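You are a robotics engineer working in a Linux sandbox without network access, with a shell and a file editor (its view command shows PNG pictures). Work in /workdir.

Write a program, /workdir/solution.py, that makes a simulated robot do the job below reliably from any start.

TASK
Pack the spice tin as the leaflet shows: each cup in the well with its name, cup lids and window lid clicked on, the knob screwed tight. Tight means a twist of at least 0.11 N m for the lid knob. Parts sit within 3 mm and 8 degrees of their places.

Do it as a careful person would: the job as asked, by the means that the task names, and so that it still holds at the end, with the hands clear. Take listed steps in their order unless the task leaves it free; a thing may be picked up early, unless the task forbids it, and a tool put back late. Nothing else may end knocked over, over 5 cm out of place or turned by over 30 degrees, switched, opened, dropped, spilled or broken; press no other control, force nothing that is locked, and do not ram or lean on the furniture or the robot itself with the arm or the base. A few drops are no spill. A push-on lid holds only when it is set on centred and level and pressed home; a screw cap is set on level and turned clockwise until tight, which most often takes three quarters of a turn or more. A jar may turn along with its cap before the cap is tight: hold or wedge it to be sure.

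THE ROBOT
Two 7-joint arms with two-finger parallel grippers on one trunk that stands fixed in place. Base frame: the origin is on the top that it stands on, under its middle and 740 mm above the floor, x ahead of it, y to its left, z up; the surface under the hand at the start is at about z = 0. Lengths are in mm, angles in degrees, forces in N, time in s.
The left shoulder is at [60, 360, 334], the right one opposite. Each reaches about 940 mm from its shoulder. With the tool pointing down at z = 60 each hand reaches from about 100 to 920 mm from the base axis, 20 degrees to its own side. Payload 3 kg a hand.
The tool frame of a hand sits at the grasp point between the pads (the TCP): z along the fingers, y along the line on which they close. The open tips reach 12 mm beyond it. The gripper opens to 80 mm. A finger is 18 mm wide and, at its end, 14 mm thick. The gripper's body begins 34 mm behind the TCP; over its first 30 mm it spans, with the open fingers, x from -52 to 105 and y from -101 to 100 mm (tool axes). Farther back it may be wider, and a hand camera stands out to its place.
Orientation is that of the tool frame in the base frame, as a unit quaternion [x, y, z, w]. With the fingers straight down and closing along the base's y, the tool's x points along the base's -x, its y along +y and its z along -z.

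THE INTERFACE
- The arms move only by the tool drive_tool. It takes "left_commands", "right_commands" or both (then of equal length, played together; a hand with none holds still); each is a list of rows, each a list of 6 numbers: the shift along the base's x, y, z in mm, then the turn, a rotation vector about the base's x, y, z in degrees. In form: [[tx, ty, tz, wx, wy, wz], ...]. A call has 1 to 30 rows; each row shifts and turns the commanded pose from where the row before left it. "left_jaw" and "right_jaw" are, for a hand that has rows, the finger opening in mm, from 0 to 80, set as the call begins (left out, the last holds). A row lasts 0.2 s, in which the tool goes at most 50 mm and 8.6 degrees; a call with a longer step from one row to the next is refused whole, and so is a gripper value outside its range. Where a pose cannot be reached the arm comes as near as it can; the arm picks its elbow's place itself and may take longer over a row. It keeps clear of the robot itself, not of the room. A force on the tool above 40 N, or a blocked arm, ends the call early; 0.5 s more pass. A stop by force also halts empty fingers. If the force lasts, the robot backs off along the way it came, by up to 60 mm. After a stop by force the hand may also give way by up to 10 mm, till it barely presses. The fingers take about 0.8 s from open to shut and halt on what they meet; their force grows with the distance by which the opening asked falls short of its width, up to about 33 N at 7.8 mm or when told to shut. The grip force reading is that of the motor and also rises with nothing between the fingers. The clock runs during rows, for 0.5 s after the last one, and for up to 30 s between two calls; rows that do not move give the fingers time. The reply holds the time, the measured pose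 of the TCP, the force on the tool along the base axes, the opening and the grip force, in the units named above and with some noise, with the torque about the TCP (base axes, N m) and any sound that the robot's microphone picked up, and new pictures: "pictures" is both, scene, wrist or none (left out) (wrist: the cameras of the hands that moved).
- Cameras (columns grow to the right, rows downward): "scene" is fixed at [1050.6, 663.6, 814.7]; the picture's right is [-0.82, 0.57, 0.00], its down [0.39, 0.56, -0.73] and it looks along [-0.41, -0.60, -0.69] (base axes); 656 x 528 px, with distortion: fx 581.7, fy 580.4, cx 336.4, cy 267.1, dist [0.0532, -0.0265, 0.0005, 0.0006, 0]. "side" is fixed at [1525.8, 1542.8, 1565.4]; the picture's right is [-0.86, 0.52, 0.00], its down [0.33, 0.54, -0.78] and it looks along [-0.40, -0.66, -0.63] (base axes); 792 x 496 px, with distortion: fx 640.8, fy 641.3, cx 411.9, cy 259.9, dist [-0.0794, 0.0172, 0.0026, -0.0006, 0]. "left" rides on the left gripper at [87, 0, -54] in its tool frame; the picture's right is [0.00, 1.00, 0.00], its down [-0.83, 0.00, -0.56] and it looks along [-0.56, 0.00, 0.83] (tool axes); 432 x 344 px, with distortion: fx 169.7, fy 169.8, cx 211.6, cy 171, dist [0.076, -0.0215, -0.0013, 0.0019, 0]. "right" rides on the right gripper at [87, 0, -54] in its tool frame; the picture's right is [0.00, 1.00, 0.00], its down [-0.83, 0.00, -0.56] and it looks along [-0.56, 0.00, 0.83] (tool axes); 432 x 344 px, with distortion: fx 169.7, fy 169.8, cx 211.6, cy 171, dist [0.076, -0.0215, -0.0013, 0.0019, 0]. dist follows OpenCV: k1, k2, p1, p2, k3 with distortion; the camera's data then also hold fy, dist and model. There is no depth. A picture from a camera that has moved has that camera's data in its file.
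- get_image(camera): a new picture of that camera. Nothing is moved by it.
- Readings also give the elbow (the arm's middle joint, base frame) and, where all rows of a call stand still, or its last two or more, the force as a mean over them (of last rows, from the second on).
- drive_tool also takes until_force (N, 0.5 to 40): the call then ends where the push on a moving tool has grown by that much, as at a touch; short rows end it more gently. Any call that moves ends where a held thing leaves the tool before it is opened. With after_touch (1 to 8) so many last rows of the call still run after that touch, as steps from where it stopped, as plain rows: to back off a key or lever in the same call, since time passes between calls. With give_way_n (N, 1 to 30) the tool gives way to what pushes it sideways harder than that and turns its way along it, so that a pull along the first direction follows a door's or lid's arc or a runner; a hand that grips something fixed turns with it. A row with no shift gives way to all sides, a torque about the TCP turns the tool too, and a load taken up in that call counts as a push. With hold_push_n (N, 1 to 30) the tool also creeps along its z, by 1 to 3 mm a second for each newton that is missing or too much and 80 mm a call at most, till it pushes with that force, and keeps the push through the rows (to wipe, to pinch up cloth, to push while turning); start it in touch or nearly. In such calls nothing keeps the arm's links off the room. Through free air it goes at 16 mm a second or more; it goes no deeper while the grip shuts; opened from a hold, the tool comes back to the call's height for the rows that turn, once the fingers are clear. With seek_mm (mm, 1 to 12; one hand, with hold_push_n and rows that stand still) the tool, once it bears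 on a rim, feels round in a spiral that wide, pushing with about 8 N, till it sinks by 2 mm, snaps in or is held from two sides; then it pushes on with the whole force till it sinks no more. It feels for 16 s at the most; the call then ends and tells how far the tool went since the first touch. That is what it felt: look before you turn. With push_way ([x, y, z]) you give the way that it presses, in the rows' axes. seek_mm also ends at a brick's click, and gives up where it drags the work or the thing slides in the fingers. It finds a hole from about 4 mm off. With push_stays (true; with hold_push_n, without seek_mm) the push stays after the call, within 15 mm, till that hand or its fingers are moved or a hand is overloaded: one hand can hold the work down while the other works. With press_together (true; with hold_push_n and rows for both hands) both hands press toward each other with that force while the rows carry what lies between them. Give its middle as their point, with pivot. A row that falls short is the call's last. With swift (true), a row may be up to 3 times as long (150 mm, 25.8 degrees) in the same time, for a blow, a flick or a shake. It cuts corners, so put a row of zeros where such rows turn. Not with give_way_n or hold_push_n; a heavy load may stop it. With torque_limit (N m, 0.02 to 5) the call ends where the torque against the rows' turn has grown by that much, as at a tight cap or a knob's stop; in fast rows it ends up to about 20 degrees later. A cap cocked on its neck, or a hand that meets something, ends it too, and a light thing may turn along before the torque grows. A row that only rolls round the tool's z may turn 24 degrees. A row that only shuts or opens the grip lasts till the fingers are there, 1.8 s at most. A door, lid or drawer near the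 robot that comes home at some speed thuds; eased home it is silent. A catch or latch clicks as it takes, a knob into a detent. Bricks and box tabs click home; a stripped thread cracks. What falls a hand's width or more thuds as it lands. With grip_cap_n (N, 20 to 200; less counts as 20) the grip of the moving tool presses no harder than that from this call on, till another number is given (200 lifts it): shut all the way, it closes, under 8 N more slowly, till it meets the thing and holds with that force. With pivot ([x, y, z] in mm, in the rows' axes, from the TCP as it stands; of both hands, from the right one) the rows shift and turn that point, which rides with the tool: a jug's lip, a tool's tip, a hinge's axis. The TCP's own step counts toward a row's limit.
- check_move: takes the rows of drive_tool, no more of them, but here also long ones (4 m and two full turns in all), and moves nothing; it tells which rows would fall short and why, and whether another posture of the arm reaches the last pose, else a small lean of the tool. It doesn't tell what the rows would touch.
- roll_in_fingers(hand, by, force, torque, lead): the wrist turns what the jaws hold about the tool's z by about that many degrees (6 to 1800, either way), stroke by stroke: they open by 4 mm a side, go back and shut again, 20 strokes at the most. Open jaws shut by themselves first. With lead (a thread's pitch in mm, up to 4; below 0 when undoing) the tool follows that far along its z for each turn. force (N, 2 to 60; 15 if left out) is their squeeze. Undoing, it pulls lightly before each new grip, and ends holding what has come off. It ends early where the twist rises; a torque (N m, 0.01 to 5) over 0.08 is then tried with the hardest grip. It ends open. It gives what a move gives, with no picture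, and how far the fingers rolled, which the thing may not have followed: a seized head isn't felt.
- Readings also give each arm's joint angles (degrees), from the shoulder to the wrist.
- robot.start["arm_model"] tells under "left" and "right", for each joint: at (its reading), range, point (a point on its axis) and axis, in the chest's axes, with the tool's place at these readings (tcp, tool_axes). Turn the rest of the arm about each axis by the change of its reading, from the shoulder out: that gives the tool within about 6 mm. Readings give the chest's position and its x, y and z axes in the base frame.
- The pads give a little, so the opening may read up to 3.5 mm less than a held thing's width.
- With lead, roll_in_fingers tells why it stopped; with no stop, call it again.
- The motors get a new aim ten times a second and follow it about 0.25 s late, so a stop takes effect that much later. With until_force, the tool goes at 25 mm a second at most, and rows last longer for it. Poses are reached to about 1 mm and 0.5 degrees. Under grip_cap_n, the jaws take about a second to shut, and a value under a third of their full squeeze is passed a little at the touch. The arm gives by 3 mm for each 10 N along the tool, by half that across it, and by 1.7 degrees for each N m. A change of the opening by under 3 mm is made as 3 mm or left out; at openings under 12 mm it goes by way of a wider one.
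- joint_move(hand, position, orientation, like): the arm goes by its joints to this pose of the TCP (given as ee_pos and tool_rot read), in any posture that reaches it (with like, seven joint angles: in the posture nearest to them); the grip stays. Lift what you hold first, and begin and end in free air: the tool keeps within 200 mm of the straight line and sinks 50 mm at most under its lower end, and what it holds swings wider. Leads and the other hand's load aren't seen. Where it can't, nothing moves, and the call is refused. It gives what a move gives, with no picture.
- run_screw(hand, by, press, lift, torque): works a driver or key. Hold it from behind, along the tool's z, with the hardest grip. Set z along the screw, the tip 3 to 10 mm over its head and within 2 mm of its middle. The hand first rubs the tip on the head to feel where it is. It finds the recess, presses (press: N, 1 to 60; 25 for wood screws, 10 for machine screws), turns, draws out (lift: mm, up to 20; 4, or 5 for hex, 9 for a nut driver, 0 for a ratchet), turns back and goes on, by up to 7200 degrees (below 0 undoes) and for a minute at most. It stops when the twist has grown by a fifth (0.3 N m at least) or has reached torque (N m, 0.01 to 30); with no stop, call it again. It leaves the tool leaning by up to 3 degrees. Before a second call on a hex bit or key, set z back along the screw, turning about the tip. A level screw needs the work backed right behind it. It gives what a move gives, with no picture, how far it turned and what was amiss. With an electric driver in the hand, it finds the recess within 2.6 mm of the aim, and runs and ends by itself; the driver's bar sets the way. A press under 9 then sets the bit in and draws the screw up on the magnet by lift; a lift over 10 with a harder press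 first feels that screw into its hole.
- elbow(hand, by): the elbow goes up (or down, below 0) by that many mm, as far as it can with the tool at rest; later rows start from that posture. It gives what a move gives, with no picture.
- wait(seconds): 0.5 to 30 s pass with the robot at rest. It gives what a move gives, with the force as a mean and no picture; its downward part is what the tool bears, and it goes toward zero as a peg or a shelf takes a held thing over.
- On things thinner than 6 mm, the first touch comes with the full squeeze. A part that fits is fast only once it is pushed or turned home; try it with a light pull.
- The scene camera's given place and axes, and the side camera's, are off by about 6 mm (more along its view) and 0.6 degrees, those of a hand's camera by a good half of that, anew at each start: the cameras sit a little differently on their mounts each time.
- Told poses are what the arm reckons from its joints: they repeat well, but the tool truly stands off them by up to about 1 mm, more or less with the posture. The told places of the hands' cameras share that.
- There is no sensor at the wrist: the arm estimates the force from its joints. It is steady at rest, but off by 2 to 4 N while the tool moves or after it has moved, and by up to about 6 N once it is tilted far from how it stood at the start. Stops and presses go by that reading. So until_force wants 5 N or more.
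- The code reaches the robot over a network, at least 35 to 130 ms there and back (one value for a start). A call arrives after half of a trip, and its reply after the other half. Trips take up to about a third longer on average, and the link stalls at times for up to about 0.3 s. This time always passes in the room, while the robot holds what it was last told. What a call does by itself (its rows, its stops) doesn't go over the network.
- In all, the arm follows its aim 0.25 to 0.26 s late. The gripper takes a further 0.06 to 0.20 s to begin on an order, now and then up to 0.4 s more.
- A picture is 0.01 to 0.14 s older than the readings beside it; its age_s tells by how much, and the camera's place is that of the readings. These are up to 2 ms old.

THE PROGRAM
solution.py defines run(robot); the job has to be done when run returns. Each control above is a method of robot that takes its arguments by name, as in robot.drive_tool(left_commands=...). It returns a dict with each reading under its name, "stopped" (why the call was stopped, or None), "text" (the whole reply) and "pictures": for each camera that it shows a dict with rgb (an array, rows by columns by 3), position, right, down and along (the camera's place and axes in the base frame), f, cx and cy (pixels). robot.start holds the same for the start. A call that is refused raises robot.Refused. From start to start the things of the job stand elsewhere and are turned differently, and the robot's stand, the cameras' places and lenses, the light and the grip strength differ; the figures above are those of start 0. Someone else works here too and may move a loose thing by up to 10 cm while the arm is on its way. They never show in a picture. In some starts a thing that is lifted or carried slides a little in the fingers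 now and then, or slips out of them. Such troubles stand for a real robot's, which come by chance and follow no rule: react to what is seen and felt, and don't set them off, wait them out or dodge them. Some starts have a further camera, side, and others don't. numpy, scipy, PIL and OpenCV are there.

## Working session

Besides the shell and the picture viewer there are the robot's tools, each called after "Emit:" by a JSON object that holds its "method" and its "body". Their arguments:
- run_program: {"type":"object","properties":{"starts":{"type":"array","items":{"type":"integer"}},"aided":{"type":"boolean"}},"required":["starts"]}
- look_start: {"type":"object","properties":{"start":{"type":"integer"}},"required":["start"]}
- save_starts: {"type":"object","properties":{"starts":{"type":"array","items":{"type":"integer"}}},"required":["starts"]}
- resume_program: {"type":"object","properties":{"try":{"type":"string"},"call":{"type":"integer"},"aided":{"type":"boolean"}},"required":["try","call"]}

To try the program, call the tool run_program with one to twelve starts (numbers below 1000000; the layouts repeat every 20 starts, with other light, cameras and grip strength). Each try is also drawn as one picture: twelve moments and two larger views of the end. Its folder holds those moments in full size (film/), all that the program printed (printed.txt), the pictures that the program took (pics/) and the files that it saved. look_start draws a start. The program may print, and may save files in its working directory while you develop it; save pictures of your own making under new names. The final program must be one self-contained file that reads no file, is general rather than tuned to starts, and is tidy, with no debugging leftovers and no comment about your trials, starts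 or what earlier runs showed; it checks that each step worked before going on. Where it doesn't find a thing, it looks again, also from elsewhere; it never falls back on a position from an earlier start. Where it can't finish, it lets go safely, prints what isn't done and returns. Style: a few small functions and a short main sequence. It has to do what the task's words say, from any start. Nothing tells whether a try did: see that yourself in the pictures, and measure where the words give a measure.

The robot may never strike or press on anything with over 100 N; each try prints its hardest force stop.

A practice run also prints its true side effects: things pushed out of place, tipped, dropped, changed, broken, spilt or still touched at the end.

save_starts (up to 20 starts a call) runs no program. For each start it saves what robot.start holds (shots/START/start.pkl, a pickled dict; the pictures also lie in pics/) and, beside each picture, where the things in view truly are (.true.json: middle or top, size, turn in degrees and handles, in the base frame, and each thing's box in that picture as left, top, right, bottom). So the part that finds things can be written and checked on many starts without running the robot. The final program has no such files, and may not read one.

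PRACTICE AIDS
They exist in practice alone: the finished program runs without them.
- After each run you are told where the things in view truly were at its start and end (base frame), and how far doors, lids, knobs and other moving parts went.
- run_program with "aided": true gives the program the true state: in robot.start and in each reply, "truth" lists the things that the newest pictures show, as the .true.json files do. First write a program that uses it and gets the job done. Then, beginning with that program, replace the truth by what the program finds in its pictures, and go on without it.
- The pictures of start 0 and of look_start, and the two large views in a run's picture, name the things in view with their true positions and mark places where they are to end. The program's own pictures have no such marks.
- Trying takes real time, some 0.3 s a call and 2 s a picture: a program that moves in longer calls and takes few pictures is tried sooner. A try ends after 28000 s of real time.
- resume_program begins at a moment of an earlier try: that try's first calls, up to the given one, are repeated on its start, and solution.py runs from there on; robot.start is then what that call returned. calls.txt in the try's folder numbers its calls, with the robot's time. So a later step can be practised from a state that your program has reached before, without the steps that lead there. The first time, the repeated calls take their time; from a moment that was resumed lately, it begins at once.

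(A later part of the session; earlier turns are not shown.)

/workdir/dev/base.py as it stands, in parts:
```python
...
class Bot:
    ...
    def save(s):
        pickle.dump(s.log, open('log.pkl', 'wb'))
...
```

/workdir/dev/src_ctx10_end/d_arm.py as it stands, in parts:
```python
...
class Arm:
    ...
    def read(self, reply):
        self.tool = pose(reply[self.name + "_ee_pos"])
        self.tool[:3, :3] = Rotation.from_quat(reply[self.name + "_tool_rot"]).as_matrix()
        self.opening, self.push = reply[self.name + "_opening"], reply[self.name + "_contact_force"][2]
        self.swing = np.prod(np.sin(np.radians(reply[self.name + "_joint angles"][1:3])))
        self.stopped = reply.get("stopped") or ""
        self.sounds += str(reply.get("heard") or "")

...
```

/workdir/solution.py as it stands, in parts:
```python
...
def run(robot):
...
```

```bash
cd /workdir && sed -n 1420,1820p solution.py
```

```text
        arm.grip = np.linalg.inv(arm.tool) @ where
    hide_held(view, kind, arm.tool @ arm.grip)
    return quality > (0.5 if slid else 0.3)


def aim(bench, step, arm):
    """Holds the part over its seat and measures both; returns the tool's pose that seats it, or None."""
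    hold_seen = False
    for height in (0, 0, 80, 0, 160, 0):
        tool = setting_pose(bench, step, arm, arm.grip, seat_pose(bench, step))
        if tool is None:
            break
        if arm.tool[2, 3] < arm.low_level() and bench.beside_tin(arm.tool[:2, 3], 0):
            bench.bring(arm, tool)
        view = bench.look_from(arm, raised(tool, step.kind.hover + height))
        hold_seen |= check_hold(arm, view)
        if bench.track(view) and hold_seen:
            if step.base:
                bench.remeasure(step.base, [view], bench.tin @ bench.packed[step.base].pose)
            tool = setting_pose(bench, step, arm, arm.grip, seat_pose(bench, step))
            if tool is not None and not height and apart(tool, arm.tool) < 10:
                return tool
    return None


def set_in(arm, step, tool):
    """Lowers the part onto its seat; tells whether it got down there."""
    lowest = BODY_OVER_RIM if step.kind is CUP else 0
    arm.go(raised(tool, arm.tool[2, 3]))
    if arm.feel_to(tool[2, 3] + step.entry, step=5) > 3:
        return False
    arm.go(nudged(tool, [0, 0, step.entry]), within=0.4)
    arm.sounds = ""
    arm.feel_to(max(tool[2, 3] - 4, lowest), step=1.4)
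    gap = arm.tool[2, 3] - max(tool[2, 3], lowest)
    return gap < (2 if step.kind is CUP else 3.2)


def press_home(arm):
    """Pushes in small steps till the lid is heard to snap; tells whether it did."""
    for _ in range(14):
        if "snap" in arm.sounds or "click" in arm.sounds:
            return True
        if arm.push > 31:
            break
        arm.drive([[0, 0, -1.5, 0, 0, 0]])
    return False


def screw_tight(arm):
    """Turns the knob clockwise till a fresh grip turns it no more; takes it off if it jams early or runs free."""
    arm.ease()
    knob, arm.held, turned = arm.held, None, 0.0
    for _ in range(6):
        gained = arm.roll(720, KNOB_TWIST)
        turned += gained
        tight = "rose to the torque" in arm.stopped and gained < 30
        if tight and turned > KNOB_THREAD / 2:
            return True
        if tight or turned > 2 * KNOB_THREAD:
            break
    arm.roll(-min(turned, KNOB_THREAD) - 360, 2 * KNOB_TWIST)
    if not arm.shut_on(knob, KNOB.width):
        raise Astray(arm, knob)
    arm.pull_free()
    return False


def look_round(bench, arm, spot, heights):
    """Pictures of a spot from several sides, the first one with the hand turned as it is."""
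    first = arm.wrist(arm.tool)
    way = -70 if first > 45 else 70
    tools = [arm.upright([*spot, z], first + way * turn) for turn, z in zip((0, 1, 2), heights)]
    return [bench.look_from(arm, tool) for tool in tools if arm.reaches(tool)]


def accept(bench, step, where, quality):
    """Notes the part as packed if it was seen well and lies on its seat; tells whether it does."""
    seat, points = seat_pose(bench, step), step.kind.tops[0][:, :3]
    shift = carry(where, points).mean(0) - carry(seat, points).mean(0)
    rise = np.abs(carry(where, points) - carry(seat, points))[:, 2].max()
    turn = wrap(yaw_of(where) - yaw_of(seat), 360 if step.kind is SCOOP else 180) * (not step.kind.round)
    if quality > 0.45 and rise < 4.2 and np.linalg.norm(shift[:2]) < 3.2 and abs(turn) < 6:
        bench.note_packed(step.key, step.kind, nudged(seat, [*shift[:2], 0, 0, 0, turn]))
    return step.key in bench.packed


def fasten(bench, step, arm):
    """Makes the part fast on its seat and lets it go; tells whether it is packed."""
    thing, kind, seat = arm.held, step.kind, seat_pose(bench, step)
    thing.pose = arm.tool @ arm.grip
    if kind in LOOSE_FITS:
        arm.let_go(arm.opening + (7 if kind is CUP else 11))
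        views = look_round(bench, arm, seat[:2, 3], (kind.hover, kind.hover + 10))
        if not accept(bench, step, *locate_freely(views, kind, [seat])):
            raise Astray(arm, thing)
        return True
    if not (screw_tight(arm) if kind is KNOB else press_home(arm)):
        return False
    arm.let_go(kind.width + 12)
    bench.note_packed(step.key, kind, seat)
    return True


def put_in(bench, step, arm):
    """Brings the held part to its seat, if need be a little to each side, and makes it fast; else sets it aside."""
    refusals = 0
    for shift in ((0, 0), (-1.3, 0), (0, 1.3), (0, -1.3), (1.3, 0)):
        tool = aim(bench, step, arm) if refusals < 2 else None
        if tool is None:
            break
        if set_in(arm, step, nudged(tool, [*shift, 0])):
            if fasten(bench, step, arm):
                return
            refusals += 1
    put_aside(bench, arm, step)
    if step.kind is KNOB:
        raise Astray(arm, bench.things.pop())


# ---------------------------------------------------------------- what has gone astray

def look_down(bench, arm, near):
    """Pictures of the table near a pose, one after the other from four sides."""
    spot = np.clip(near[:2, 3], [430, bench.middle - 450], [700, bench.middle + 450])
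    for wrist, z in ((0, 210), (80, 190), (160, 190), (-80, 190)):
        yield bench.look_from(bench.use(arm), arm.upright([*spot, z], wrist), jaw=80)


def examine(bench, arm, thing, spot, floors=(0,), window=20):
    """Looks at a spot aslant from all round; returns how the part may rest there, and how well that fits."""
    arm = min(bench.arms, key=lambda other: apart(spot, pose(other.shoulder)) - 99 * (other is arm))
    views = []
    for wrist in (-90, 0, 90, 180):
        tool = arm.upright(spot[:3, 3] + [0, 0, 125], wrist) @ pose([40, 0])
        tool[:2, 3] = bench.inward(tool[:2, 3])
        if arm.reaches(tool):
            views.append(bench.look_from(bench.use(arm), tool, jaw=80))
    views = [view for view in views if view.shows(drum(spot, 20, 20)).all()]
    where, quality = tipped_pose(views, thing, spot[:2, 3], floors, window) if views else (None, 0)
    return where, quality


def find_standing(bench, arm, thing):
    """The pose of a fallen part that looks as if it stood on the table, as a cup on its head does; or None."""
    known = [other for other in bench.things if other.kind is thing.kind]
    for view in look_down(bench, arm, thing.pose):
        for new in bench.notice(view):
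            if new.kind is thing.kind and all(apart(new.pose, other.pose) > 15 for other in known):
                known.append(new)
                plain = new.name == thing.name and thing.kind is not SCOOP
                where, quality = (new.pose, 1) if plain else examine(bench, arm, thing, new.pose)
                if quality > 0.4 and (new.name == thing.name or where[2, 2] < 0):
                    bench.things.remove(new)
                    return where
    return None


def find_aslant(bench, arm, thing, step):
    """The pose of a part that has fallen into the tin or onto another, or None; notes it if it is on its seat."""
    bench.use(arm).rise(step.kind.hover)
    arm.let_go(80)
    views = look_round(bench, arm, thing.pose[:2, 3], [step.kind.hover + 20] * 3)
    if not views:
        return None
    bench.track(views[0])
    others = [bench.tin @ other.pose for other in bench.packed.values() if other.kind is thing.kind]
    where, quality = search(views, thing.kind, thing.pose, others + [other.pose for other in bench.things])
    if quality < 0.58 or thing.kind is SCOOP and where[2, 3] < 8:
        return None
    if thing.kind in LOOSE_FITS and (thing.kind is not SCOOP or hollowness(views, where) > HOLLOW):
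        accept(bench, step, where, quality)
    return where


def spots_in(bench, view, thing):
    """The places on the table, the window lid or its stud where a picture shows an unknown thing like this part."""
    for other in bench.things:
        view.hide(drum(other.pose, 10 if other.kind is SCOOP else other.kind.radius, other.kind.height))
    floors = [(0, TIN_RADIUS + 5, np.inf)] + [(WINDOW_TOP, 15, TIN_RADIUS), (STUD_FOOT, 0, 10)] * (thing.kind is KNOB)
    for floor, inner, outer in floors:
        for middle in patches(view, thing, floor + thing.kind.height / 2):
            spot = pose([*middle, floor])
            on_table = (view.off_table(drum(spot, thing.kind.radius + 15, 0)) == 0).mean() > 0.4
            if inner <= apart(spot, bench.tin) < outer and (floor or on_table):
                yield spot, [floor], 20


def resting_places(bench, arm, thing):
    """Where a tipped part may lie: near where it fell, in or on the tin, and all over the table."""
    for view in look_down(bench, arm, thing.pose):
        yield from spots_in(bench, view, thing)
    if thing.kind is CUP:
        yield bench.tin, range(4, 48, 4), 80
    for view in chain(look_down(bench, arm, bench.tin), *(bench.overview(other) for other in bench.arms)):
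        yield from spots_in(bench, view, thing)


def find_tipped(bench, arm, thing):
    """The pose of a cup, a scoop or the knob, however it lies, or None."""
    tried, best = [], (None, 0.28)
    for spot, floors, window in resting_places(bench, arm, thing) if thing.kind in RESTING_TILTS else ():
        if all(np.abs(spot - other).max() > 12 for other in tried):
            tried.append(spot)
            best = max(best, examine(bench, arm, thing, spot, floors, window), key=lambda result: result[1])
        if best[1] > 0.4:
            break
    return best[0]


def find_astray(bench, step, arm, thing, doubtful):
    """The pose of a part that has gone astray; doubtful tells that the last one found gave no grip."""
    aslant = partial(find_aslant, step=step)
    if thing.kind is KNOB:
        finders = [find_tipped]
    elif doubtful:
        finders = [find_standing, find_tipped, aslant]
    elif bench.beside_tin(thing.pose[:2, 3], 0):
        finders = [find_standing, aslant, find_tipped]
    else:
        finders = [aslant, find_standing, find_tipped]
    for finder in finders:
        where = finder(bench, arm, thing)
        if where is not None:
            return where
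    raise Trouble(f"the {thing.kind.name} that went astray is not to be found")


def leans(kind):
    return (-30, -15, 0, 15, 30) + (40, 50) * (kind is KNOB)


def tipped_holds(thing):
    """The poses of the tool that can hold a tipped part, each with its lean and the width between the fingers."""
    kind, axis = thing.kind, thing.pose[:3, 2]
    height, back, width = {CUP: (18, 6, CUP.width), SCOOP: (6.5, 9, 75),
                           KNOB: (-4.5, 0, 17) if axis[2] < -0.9 else (21, 0, KNOB.width)}[kind]
    if kind is SCOOP:
        yaws = yaw_of(thing.pose) + np.array([90, 270])
    else:
        yaws = heading(axis) + np.arange(0, 360, 180 if abs(axis[2]) < 0.9 else 15)
    holds = list(product(yaws, leans(kind), [back], [width]))
    if kind is CUP and abs(axis[2]) < 0.2:
        holds += product(yaws + 90, [0], (6, 14, 21), [CUP.height])
    for yaw, lean, back, width in holds:
        tool = hand_pose(carry(thing.pose, np.array([0, 0, height])), yaw, lean) @ pose([0, 0, -back])
        rise = max(lowest_point(kind, thing.pose) + lowest_level(lean) - tool[2, 3], 0)
        if rise < 10:
            yield nudged(tool, [0, 0, rise]), lean, width


def set_downs(bench, thing, tool):
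    """The poses over a spot at which the tool sets down a tipped part held so, each with a cost, the best first.

    Which end of a cup is which does not show in the tin, so from there it is only laid on the table.
    """
    choices, wanted = [], 90 * (thing.kind is CUP and not bench.beside_tin(thing.pose[:2, 3], 0))
    for lean in leans(thing.kind):
        where = hand_pose([0, 0, 0], 0, lean) @ np.linalg.inv(tool) @ thing.pose
        tilt, height = np.degrees(np.arccos(np.clip(where[2, 2], -1, 1))), -lowest_point(thing.kind, where)
        drop = max(lowest_level(lean) - height, 0)
        cost = 2 * max(abs(tilt - wanted), 10) + 2 * drop + abs(lean) / 5
        choices.append((cost, hand_pose([0, 0, height + drop], 0, lean)))
    return sorted(choices, key=lambda choice: choice[0])


def righting_grip(bench, thing):
    """The grip from which leaning the hand best rights a tipped part."""
    choices = []
    for tool, lean, width in tipped_holds(thing):
        opening = min(80, width + 14)
        clearance = bench.clearance(tool, opening)
        cost = set_downs(bench, thing, tool)[0][0] + abs(lean) / 5 + 4 * bench.intrusion(tool) - 5 * min(clearance, 10)
        cost += 300 * (lean != 0 and not bench.in_the_open(wrist_point(tool)))
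        cost += sum(5 * old.blame for old in bench.tried if np.abs(old.tool - tool)[:3, :3].max() < 0.3
                    and apart(old.tool, tool) < 5)
        choices += [(cost + arm.strain(tool), Grip(arm, tool, opening, width, False))
                    for arm in bench.arms if arm.reaches(tool) and clearance > 1]
    if not choices:
        raise Trouble(f"no hand can get at the fallen {thing.kind.name}")
    return min(choices, key=lambda choice: choice[0])[1]


def take_tipped(bench, thing):
    """Tries to take a tipped part; returns the arm, which reckons that it holds it as it is to be set down."""
    grip = righting_grip(bench, thing)
    bench.tried.append(grip)
    arm = bench.use(grip.arm)
    bench.travel(arm, grip.tool, jaw=grip.opening)
    arm.go(nudged(grip.tool, [0, 0, thing.kind.radius + 20]), step=14, within=0.7, rest=2)
    if arm.feel_to(grip.tool[2, 3], step=3.5) < 2 and arm.shut_on(thing, grip.width):
        for _, last in set_downs(bench, thing, arm.tool):
            arm.grip = np.linalg.inv(last)
            if next(aside_poses(bench, arm), None) is not None:
                break
    return arm


def take_aslant(bench, step, thing):
    """Tries to take a part that lies in the tin or on another; returns the arm."""
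    grip = choose_grip(bench, step, thing, bench.tried)
    bench.tried.append(grip)
    bench.travel(bench.use(grip.arm), raised(grip.tool, step.kind.hover + 10), jaw=grip.opening)
    take(bench, thing, grip)
    return grip.arm


def recover(bench, step, arm, thing):
    """Sees to it that a part that has gone astray sits on its seat or stands on the table."""
    misses = 0
    for _ in range(10):
        thing.pose = find_astray(bench, step, arm, thing, doubtful=misses % 3 == 2)
        upright = thing.pose[2, 2] > 0.7
        if step.key in bench.packed:
            return
        if thing.pose[2, 2] > 0.99 and thing.pose[2, 3] < 3:
            bench.things.append(thing)
            return
        ordinary = upright and thing.kind is not KNOB
        arm = take_aslant(bench, step, thing) if ordinary else take_tipped(bench, thing)
        misses = 0 if arm.held else misses + 1
        if arm.held:
            if thing.kind is KNOB and upright and thing.pose[2, 3] > WINDOW_TOP + 5 and fasten(bench, step, arm):
                return
            arm.pull_free()
            put_aside(bench, arm, step if ordinary else None)
            thing = bench.things.pop()
    raise Trouble(f"the {thing.kind.name} that went astray could not be stood up")


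# ---------------------------------------------------------------- the job

def pack(bench, step):
    """Packs the step's part, with new tries where something goes wrong."""
    astray, hindrances, bench.tried = None, 0, []
    for _ in range(12):
        try:
            if astray:
                recover(bench, step, astray.arm, astray.thing)
                astray = None
            for arm in bench.arms:
                if arm.held:
                    put_aside(bench, arm, step)
            if step.key not in bench.packed:
                if step.kind in (INNER_LID, WINDOW_LID):
                    measure_play(bench)
                put_in(bench, step, fetch(bench, step))
            if step.key in bench.packed:
                return
        except Astray as event:
            print(f"Looking round, as {event}.")
            astray = event
        except OutOfReach as trouble:
            hindrances += 1
            if hindrances > 3:
                raise
            print(f"Trying another way, as {trouble}.")
            for grip in bench.tried[-1:]:
                grip.blame = 1000
    raise Trouble(f"the {step.kind.name} does not go into its place")


def leaflet():
    """The steps in the order of the leaflet."""
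    steps = [Step(name, CUP, name, None, well_pose(np.eye(4), name), 12) for name in SPICES]
    steps += [Step(name + " lid", CUP_LID, "cup lid", name, pose([0, 0, CUP_LID_SEAT]), 9) for name in SPICES]
    steps += [Step("inner lid", INNER_LID, "inner lid", None, pose([0, 0, TIN_LEDGE]), 28)]
    steps += [Step(name + " scoop", SCOOP, "scoop", "inner lid", pose([-0.6, side * CRADLE_OFFSET, INNER_PLATE]), 9)
              for name, side in (("first", -1), ("second", 1))]
    steps += [Step("window lid", WINDOW_LID, "window lid", None, pose([0, 0, WINDOW_SEAT]), 14)]
    return steps + [Step("knob", KNOB, "knob", "window lid", pose([0, 0, KNOB_START]), 14)]


def clear_away(bench):
    """Sets down what a hand still holds and takes both hands away."""
    for arm in sorted(bench.arms, key=lambda arm: arm.tool[2, 3]):
        try:
            if arm.held:
                put_aside(bench, arm)
            bench.park(arm)
        except (Trouble, arm.robot.Refused) as trouble:
            print("While clearing away:", trouble)


def run(robot):
    bench, steps = Bench(robot), leaflet()
    try:
        for arm in bench.arms:
            true_up(bench, arm)
            bench.survey(arm)
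        for step in steps:
            pack(bench, step)
    except (Trouble, robot.Refused) as trouble:
        print(f"Stopped: {trouble}.")
    finally:
        clear_away(bench)
        missing = [step.key for step in steps if step.key not in bench.packed]
        print("Not done: " + ", ".join(missing) if missing else "The tin is packed and the knob is tight.")
```

```bash
cd /workdir && cat > /tmp/ends.py <<'E'
import glob, numpy as np
from PIL import Image, ImageDraw
tiles=[]
for s in range(100,110):
    f=sorted(glob.glob(f'runs/061_start{s}/film/11_*'))[0]
    im=Image.open(f).convert('RGB'); w,h=im.size
    t=im.crop((int(w*.15),int(h*.15),int(w*.98),int(h*.95))).resize((400,310),Image.LANCZOS)
    ImageDraw.Draw(t).text((4,4),str(s),fill='yellow'); tiles.append(t)
M=Image.new('RGB',(1600,930))
for i,t in enumerate(tiles): M.paste(t,(400*(i%4),310*(i//4)))
M.save('/tmp/ends.png')
# measured offsets, from the truth lines of the run
D={
100:((520,-91,90),[(522,-91),(521,-25),(462,-57),(462,-125),(519,-158),(578,-125),(579,-58)],(521,-91,90),[(569,-92,89),(473,-91,90)]),
101:((497,-92,95),[(498,-93),(493,-26),(437,-63),(442,-130),(501,-158),(558,-121),(552,-54)],(497,-91,94),[(449,-95,94),(545,-88,94)]),
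102:((504,-93,86),[(505,-93),(509,-27),(449,-55),(443,-121),(499,-159),(559,-131),(564,-65)],(504,-93,86),[(552,-97,85),(456,-90,86)]),
103:((491,-42,-1),[(492,-41),(557,-44),(524,15),(457,16),(424,-40),(456,-99),(523,-100)],(491,-41,-1),[(490,-89,-2),(492,7,-1)]),
104:((487,-86,88),[(489,-85),(490,-19),(431,-49),(428,-117),(484,-152),(545,-120),(547,-55)],(488,-85,88),[(441,-84,87),(536,-88,87)]),
105:((508,-35,83),[(509,-35),(515,31),(454,3),(447,-62),(500,-102),(562,-75),(570,-9)],(509,-37,85),[(463,-32,85),(558,-41,85)]),
106:((505,-83,86),[(506,-83),(511,-17),(450,-46),(445,-112),(500,-151),(560,-122),(566,-55)],(506,-83,85),[(459,-78,86),(554,-87,86)]),
107:((499,-82,93),[(500,-83),(496,-16),(440,-51),(443,-118),(502,-149),(559,-113),(555,-45)],(501,-82,92),[(453,-85,92),(548,-80,92)]),
108:((514,-191,90),[(515,-192),(513,-125),(457,-159),(457,-224),(515,-258),(571,-226),(572,-158)],(514,-192,91),[(466,-193,91),(563,-192,90)]),
109:((508,-89,92),[(509,-90),(504,-23),(448,-58),(451,-124),(510,-156),(567,-121),(565,-54)],(508,-88,93),[(460,-91,94),(556,-86,93)]),
}
al=lambda a:np.array([np.cos(np.radians(a)),np.sin(np.radians(a))])
for s,(t,c,l,sc) in D.items():
    w=[np.array(t[:2])]+[t[:2]+66*al(t[2]+60*i) for i in range(6)]
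    ce=max(np.linalg.norm(np.array(a)-b) for a,b in zip(c,w))
    se=max(min(np.linalg.norm(np.array(x[:2])-(l[:2]+k*48*al(l[2]+90))) for k in(-1,1)) for x in sc)
    print(s,'cups %.1f'%ce,'inner %.1f / %d deg'%(np.hypot(l[0]-t[0],l[1]-t[1]),l[2]-t[2]),'scoops %.1f'%se, 'rolls',open(f'runs/061_start{s}/calls.txt').read().count('roll_in'))
E
python3 /tmp/ends.py; cat dev/strip.py; ls runs/061_start103/pics | wc -l; ls runs/061_start103/pics | grep png | tr '\n' ' ' | cut -c1-3000
```

```text
100 cups 2.0 inner 1.0 / 0 deg scoops 1.0 rolls 3
101 cups 1.8 inner 1.0 / -1 deg scoops 0.7 rolls 3
102 cups 1.9 inner 0.0 / 0 deg scoops 0.7 rolls 3
103 cups 2.0 inner 1.0 / 0 deg scoops 0.2 rolls 4
104 cups 2.3 inner 1.4 / 0 deg scoops 1.3 rolls 3
105 cups 2.1 inner 2.2 / 2 deg scoops 2.0 rolls 3
106 cups 2.2 inner 1.0 / -1 deg scoops 1.2 rolls 3
107 cups 1.6 inner 2.0 / -1 deg scoops 1.3 rolls 3
108 cups 2.0 inner 1.0 / 1 deg scoops 1.3 rolls 3
109 cups 1.7 inner 1.0 / 1 deg scoops 0.5 rolls 3
import glob,cv2,sys,numpy as np
run,a,b=sys.argv[1],int(sys.argv[2]),int(sys.argv[3])
fs=[f for f in sorted(glob.glob(f'/workdir/runs/{run}/pics/*.png'),key=lambda f:int(f.split('/')[-1].split('_')[0])) if not f.split('/')[-1].startswith('000')]
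ims=[]
for f in fs[a:b]:
    im=cv2.resize(cv2.imread(f)[:300],(160,112),interpolation=cv2.INTER_AREA); cv2.putText(im,f.split('/')[-1][:5],(2,12),0,0.45,(0,255,255),1); ims.append(im)
while len(ims)%10: ims.append(0*ims[0])
cv2.imwrite(sys.argv[4],np.vstack([np.hstack(ims[i:i+10]) for i in range(0,len(ims),10)]))
242
000_left.png 000_right.png 000_scene.png 000_side.png 001_left.png 005_left.png 008_left.png 011_left.png 013_left.png 016_left.png 018_left.png 024_left.png 027_left.png 029_left.png 032_left.png 034_left.png 035_right.png 040_right.png 042_right.png 045_right.png 047_right.png 050_right.png 055_right.png 058_right.png 060_right.png 063_right.png 065_right.png 068_right.png 071_right.png 081_right.png 094_right.png 097_right.png 099_right.png 103_right.png 115_right.png 125_right.png 127_right.png 129_right.png 133_right.png 142_right.png 151_right.png 153_right.png 156_right.png 159_right.png 171_right.png 183_right.png 185_right.png 188_right.png 191_right.png 203_right.png 215_right.png 217_right.png 219_right.png 223_right.png 231_right.png 240_right.png 242_right.png 245_right.png 248_right.png 260_right.png 271_right.png 273_right.png 276_right.png 279_right.png 293_right.png 296_right.png 306_right.png 309_right.png 312_right.png 323_right.png 344_left.png 348_left.png 359_left.png 380_left.png 383_left.png 393_left.png 411_left.png 414_left.png 426_left.png 445_left.png 448_left.png 460_left.png 476_left.png 480_left.png 489_left.png 507_left.png 510_left.png 521_left.png 537_left.png 539_left.png 541_left.png 543_left.png 545_left.png 548_right.png 551_right.png 561_right.png 572_right.png 574_right.png 576_right.png 579_right.png 588_right.png 599_right.png 601_right.png 604_left.png 607_left.png 621_left.png 629_left.png 631_left.png 633_left.png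 635_left.png 637_left.png 639_left.png 641_left.png 643_left.png 646_left.png 653_left.png 675_right.png 678_right.png 691_right.png 694_right.png 705_right.png 
```

View /tmp/ends.png

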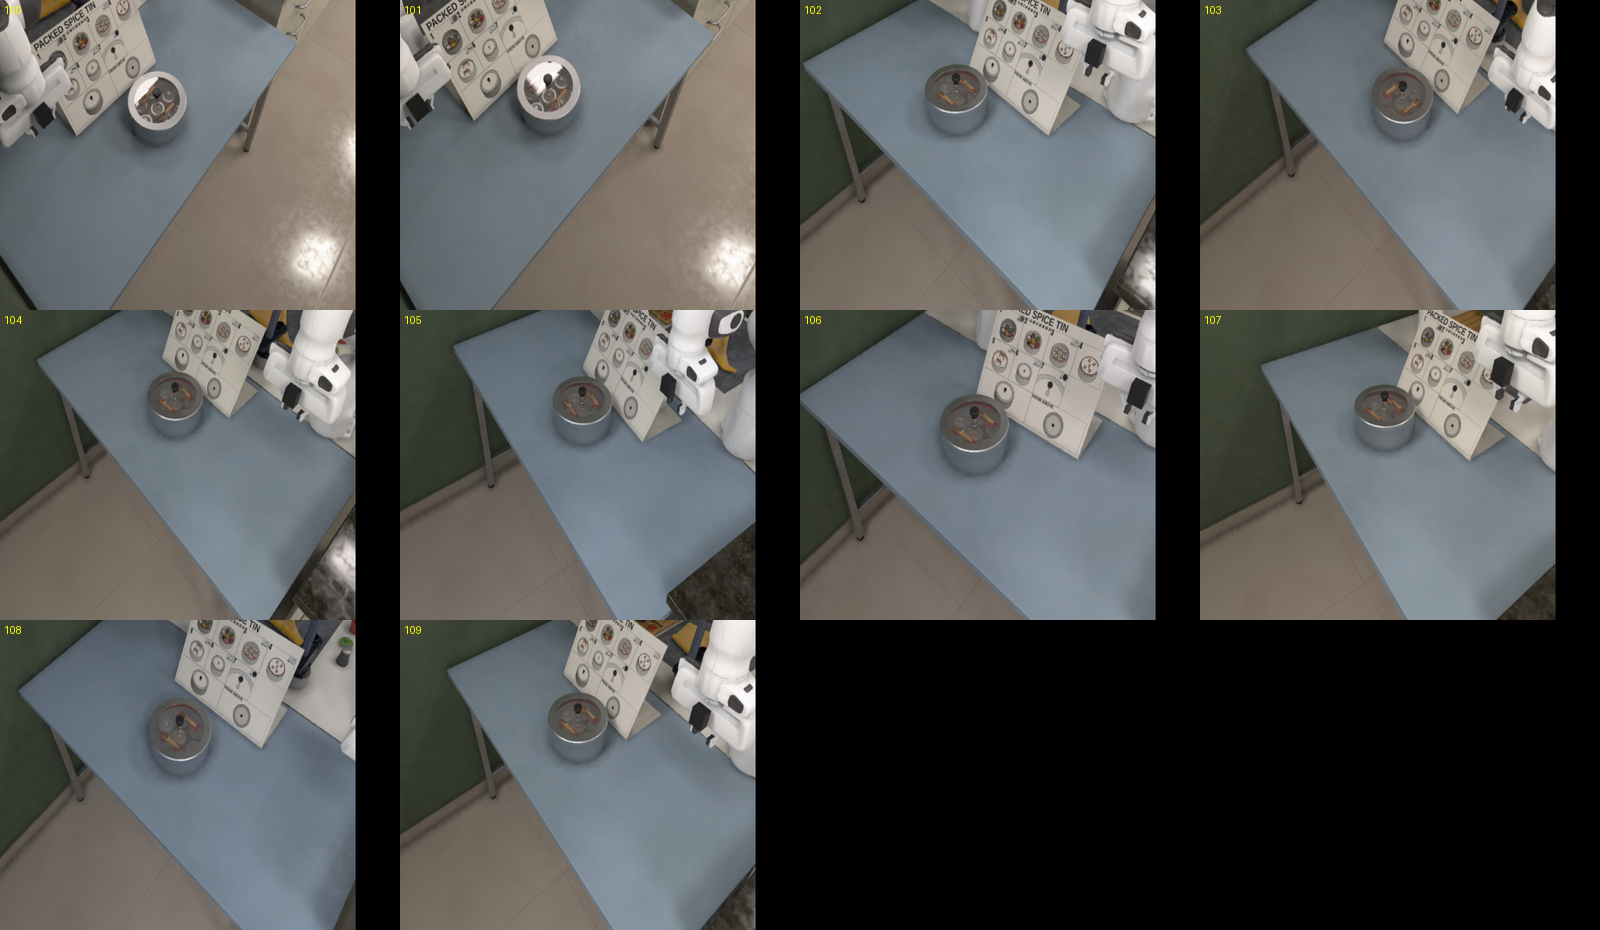

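```bash
cd /workdir && cat > /tmp/m.py <<'E'
import glob,cv2,numpy as np
def row(run,a,b):
    fs=[f for f in sorted(glob.glob(f'/workdir/runs/{run}/pics/*.png'),key=lambda f:int(f.split('/')[-1].split('_')[0])) if not f.split('/')[-1].startswith('000')]
    ims=[]
    for f in fs[a:b]:
        im=cv2.resize(cv2.imread(f)[:300],(230,160),interpolation=cv2.INTER_AREA); cv2.putText(im,run[-3:]+' '+f.split('/')[-1][:5],(2,12),0,0.45,(0,255,255),1); ims.append(im)
    while len(ims)%7: ims.append(0*ims[0])
    return np.vstack([np.hstack(ims[i:i+7]) for i in range(0,len(ims),7)])
cv2.imwrite('/tmp/x.png',np.vstack([row('061_start103',59,66),row('061_start107',59,87)]))
E
python3 /tmp/m.py; cmp solution.py runs/061_start109/solution.py && echo same
```

```text
same
```

View /tmp/x.png

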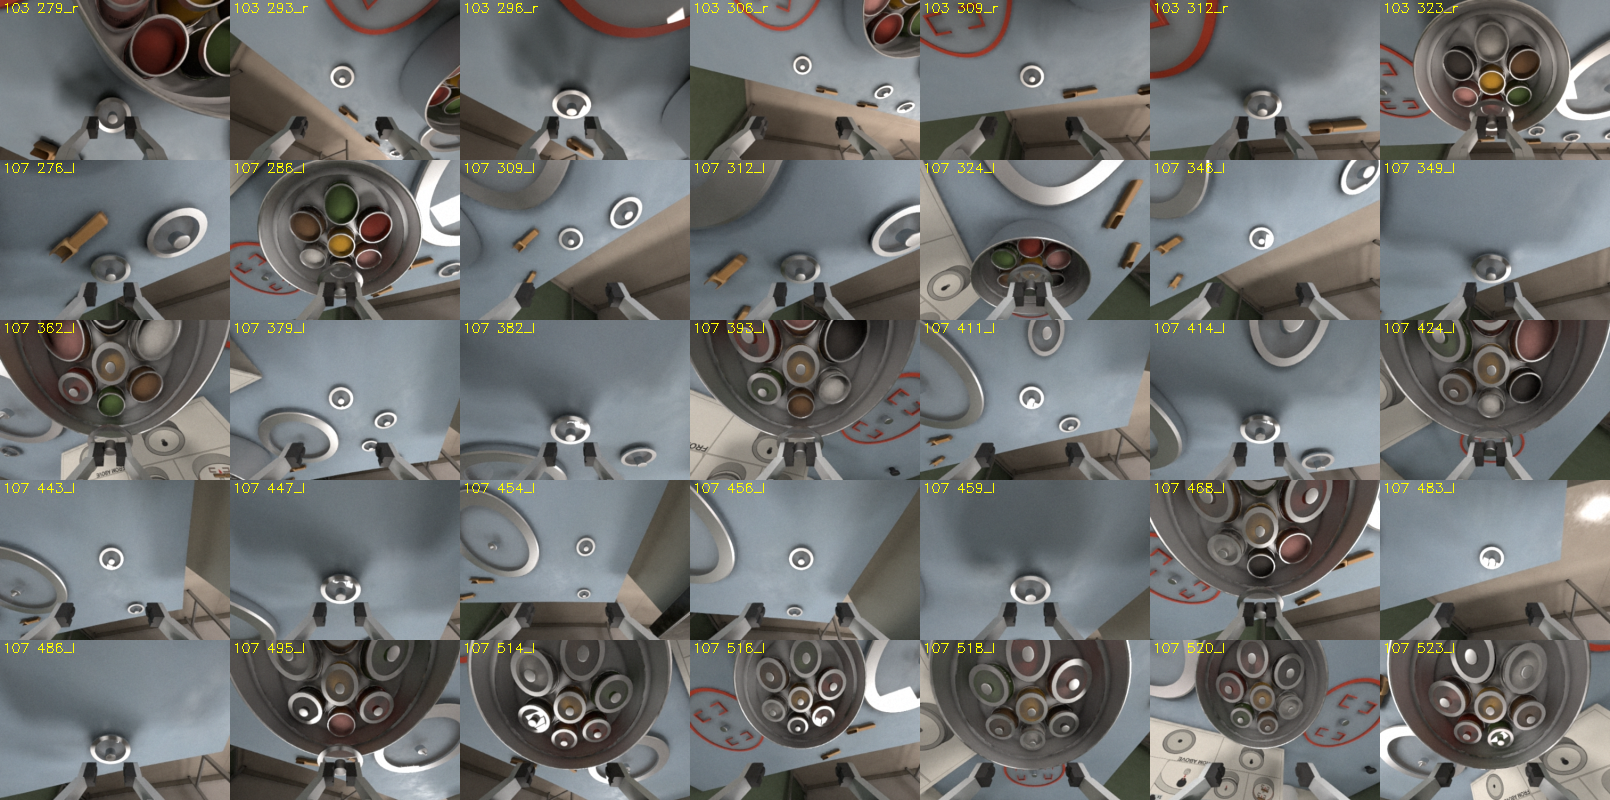

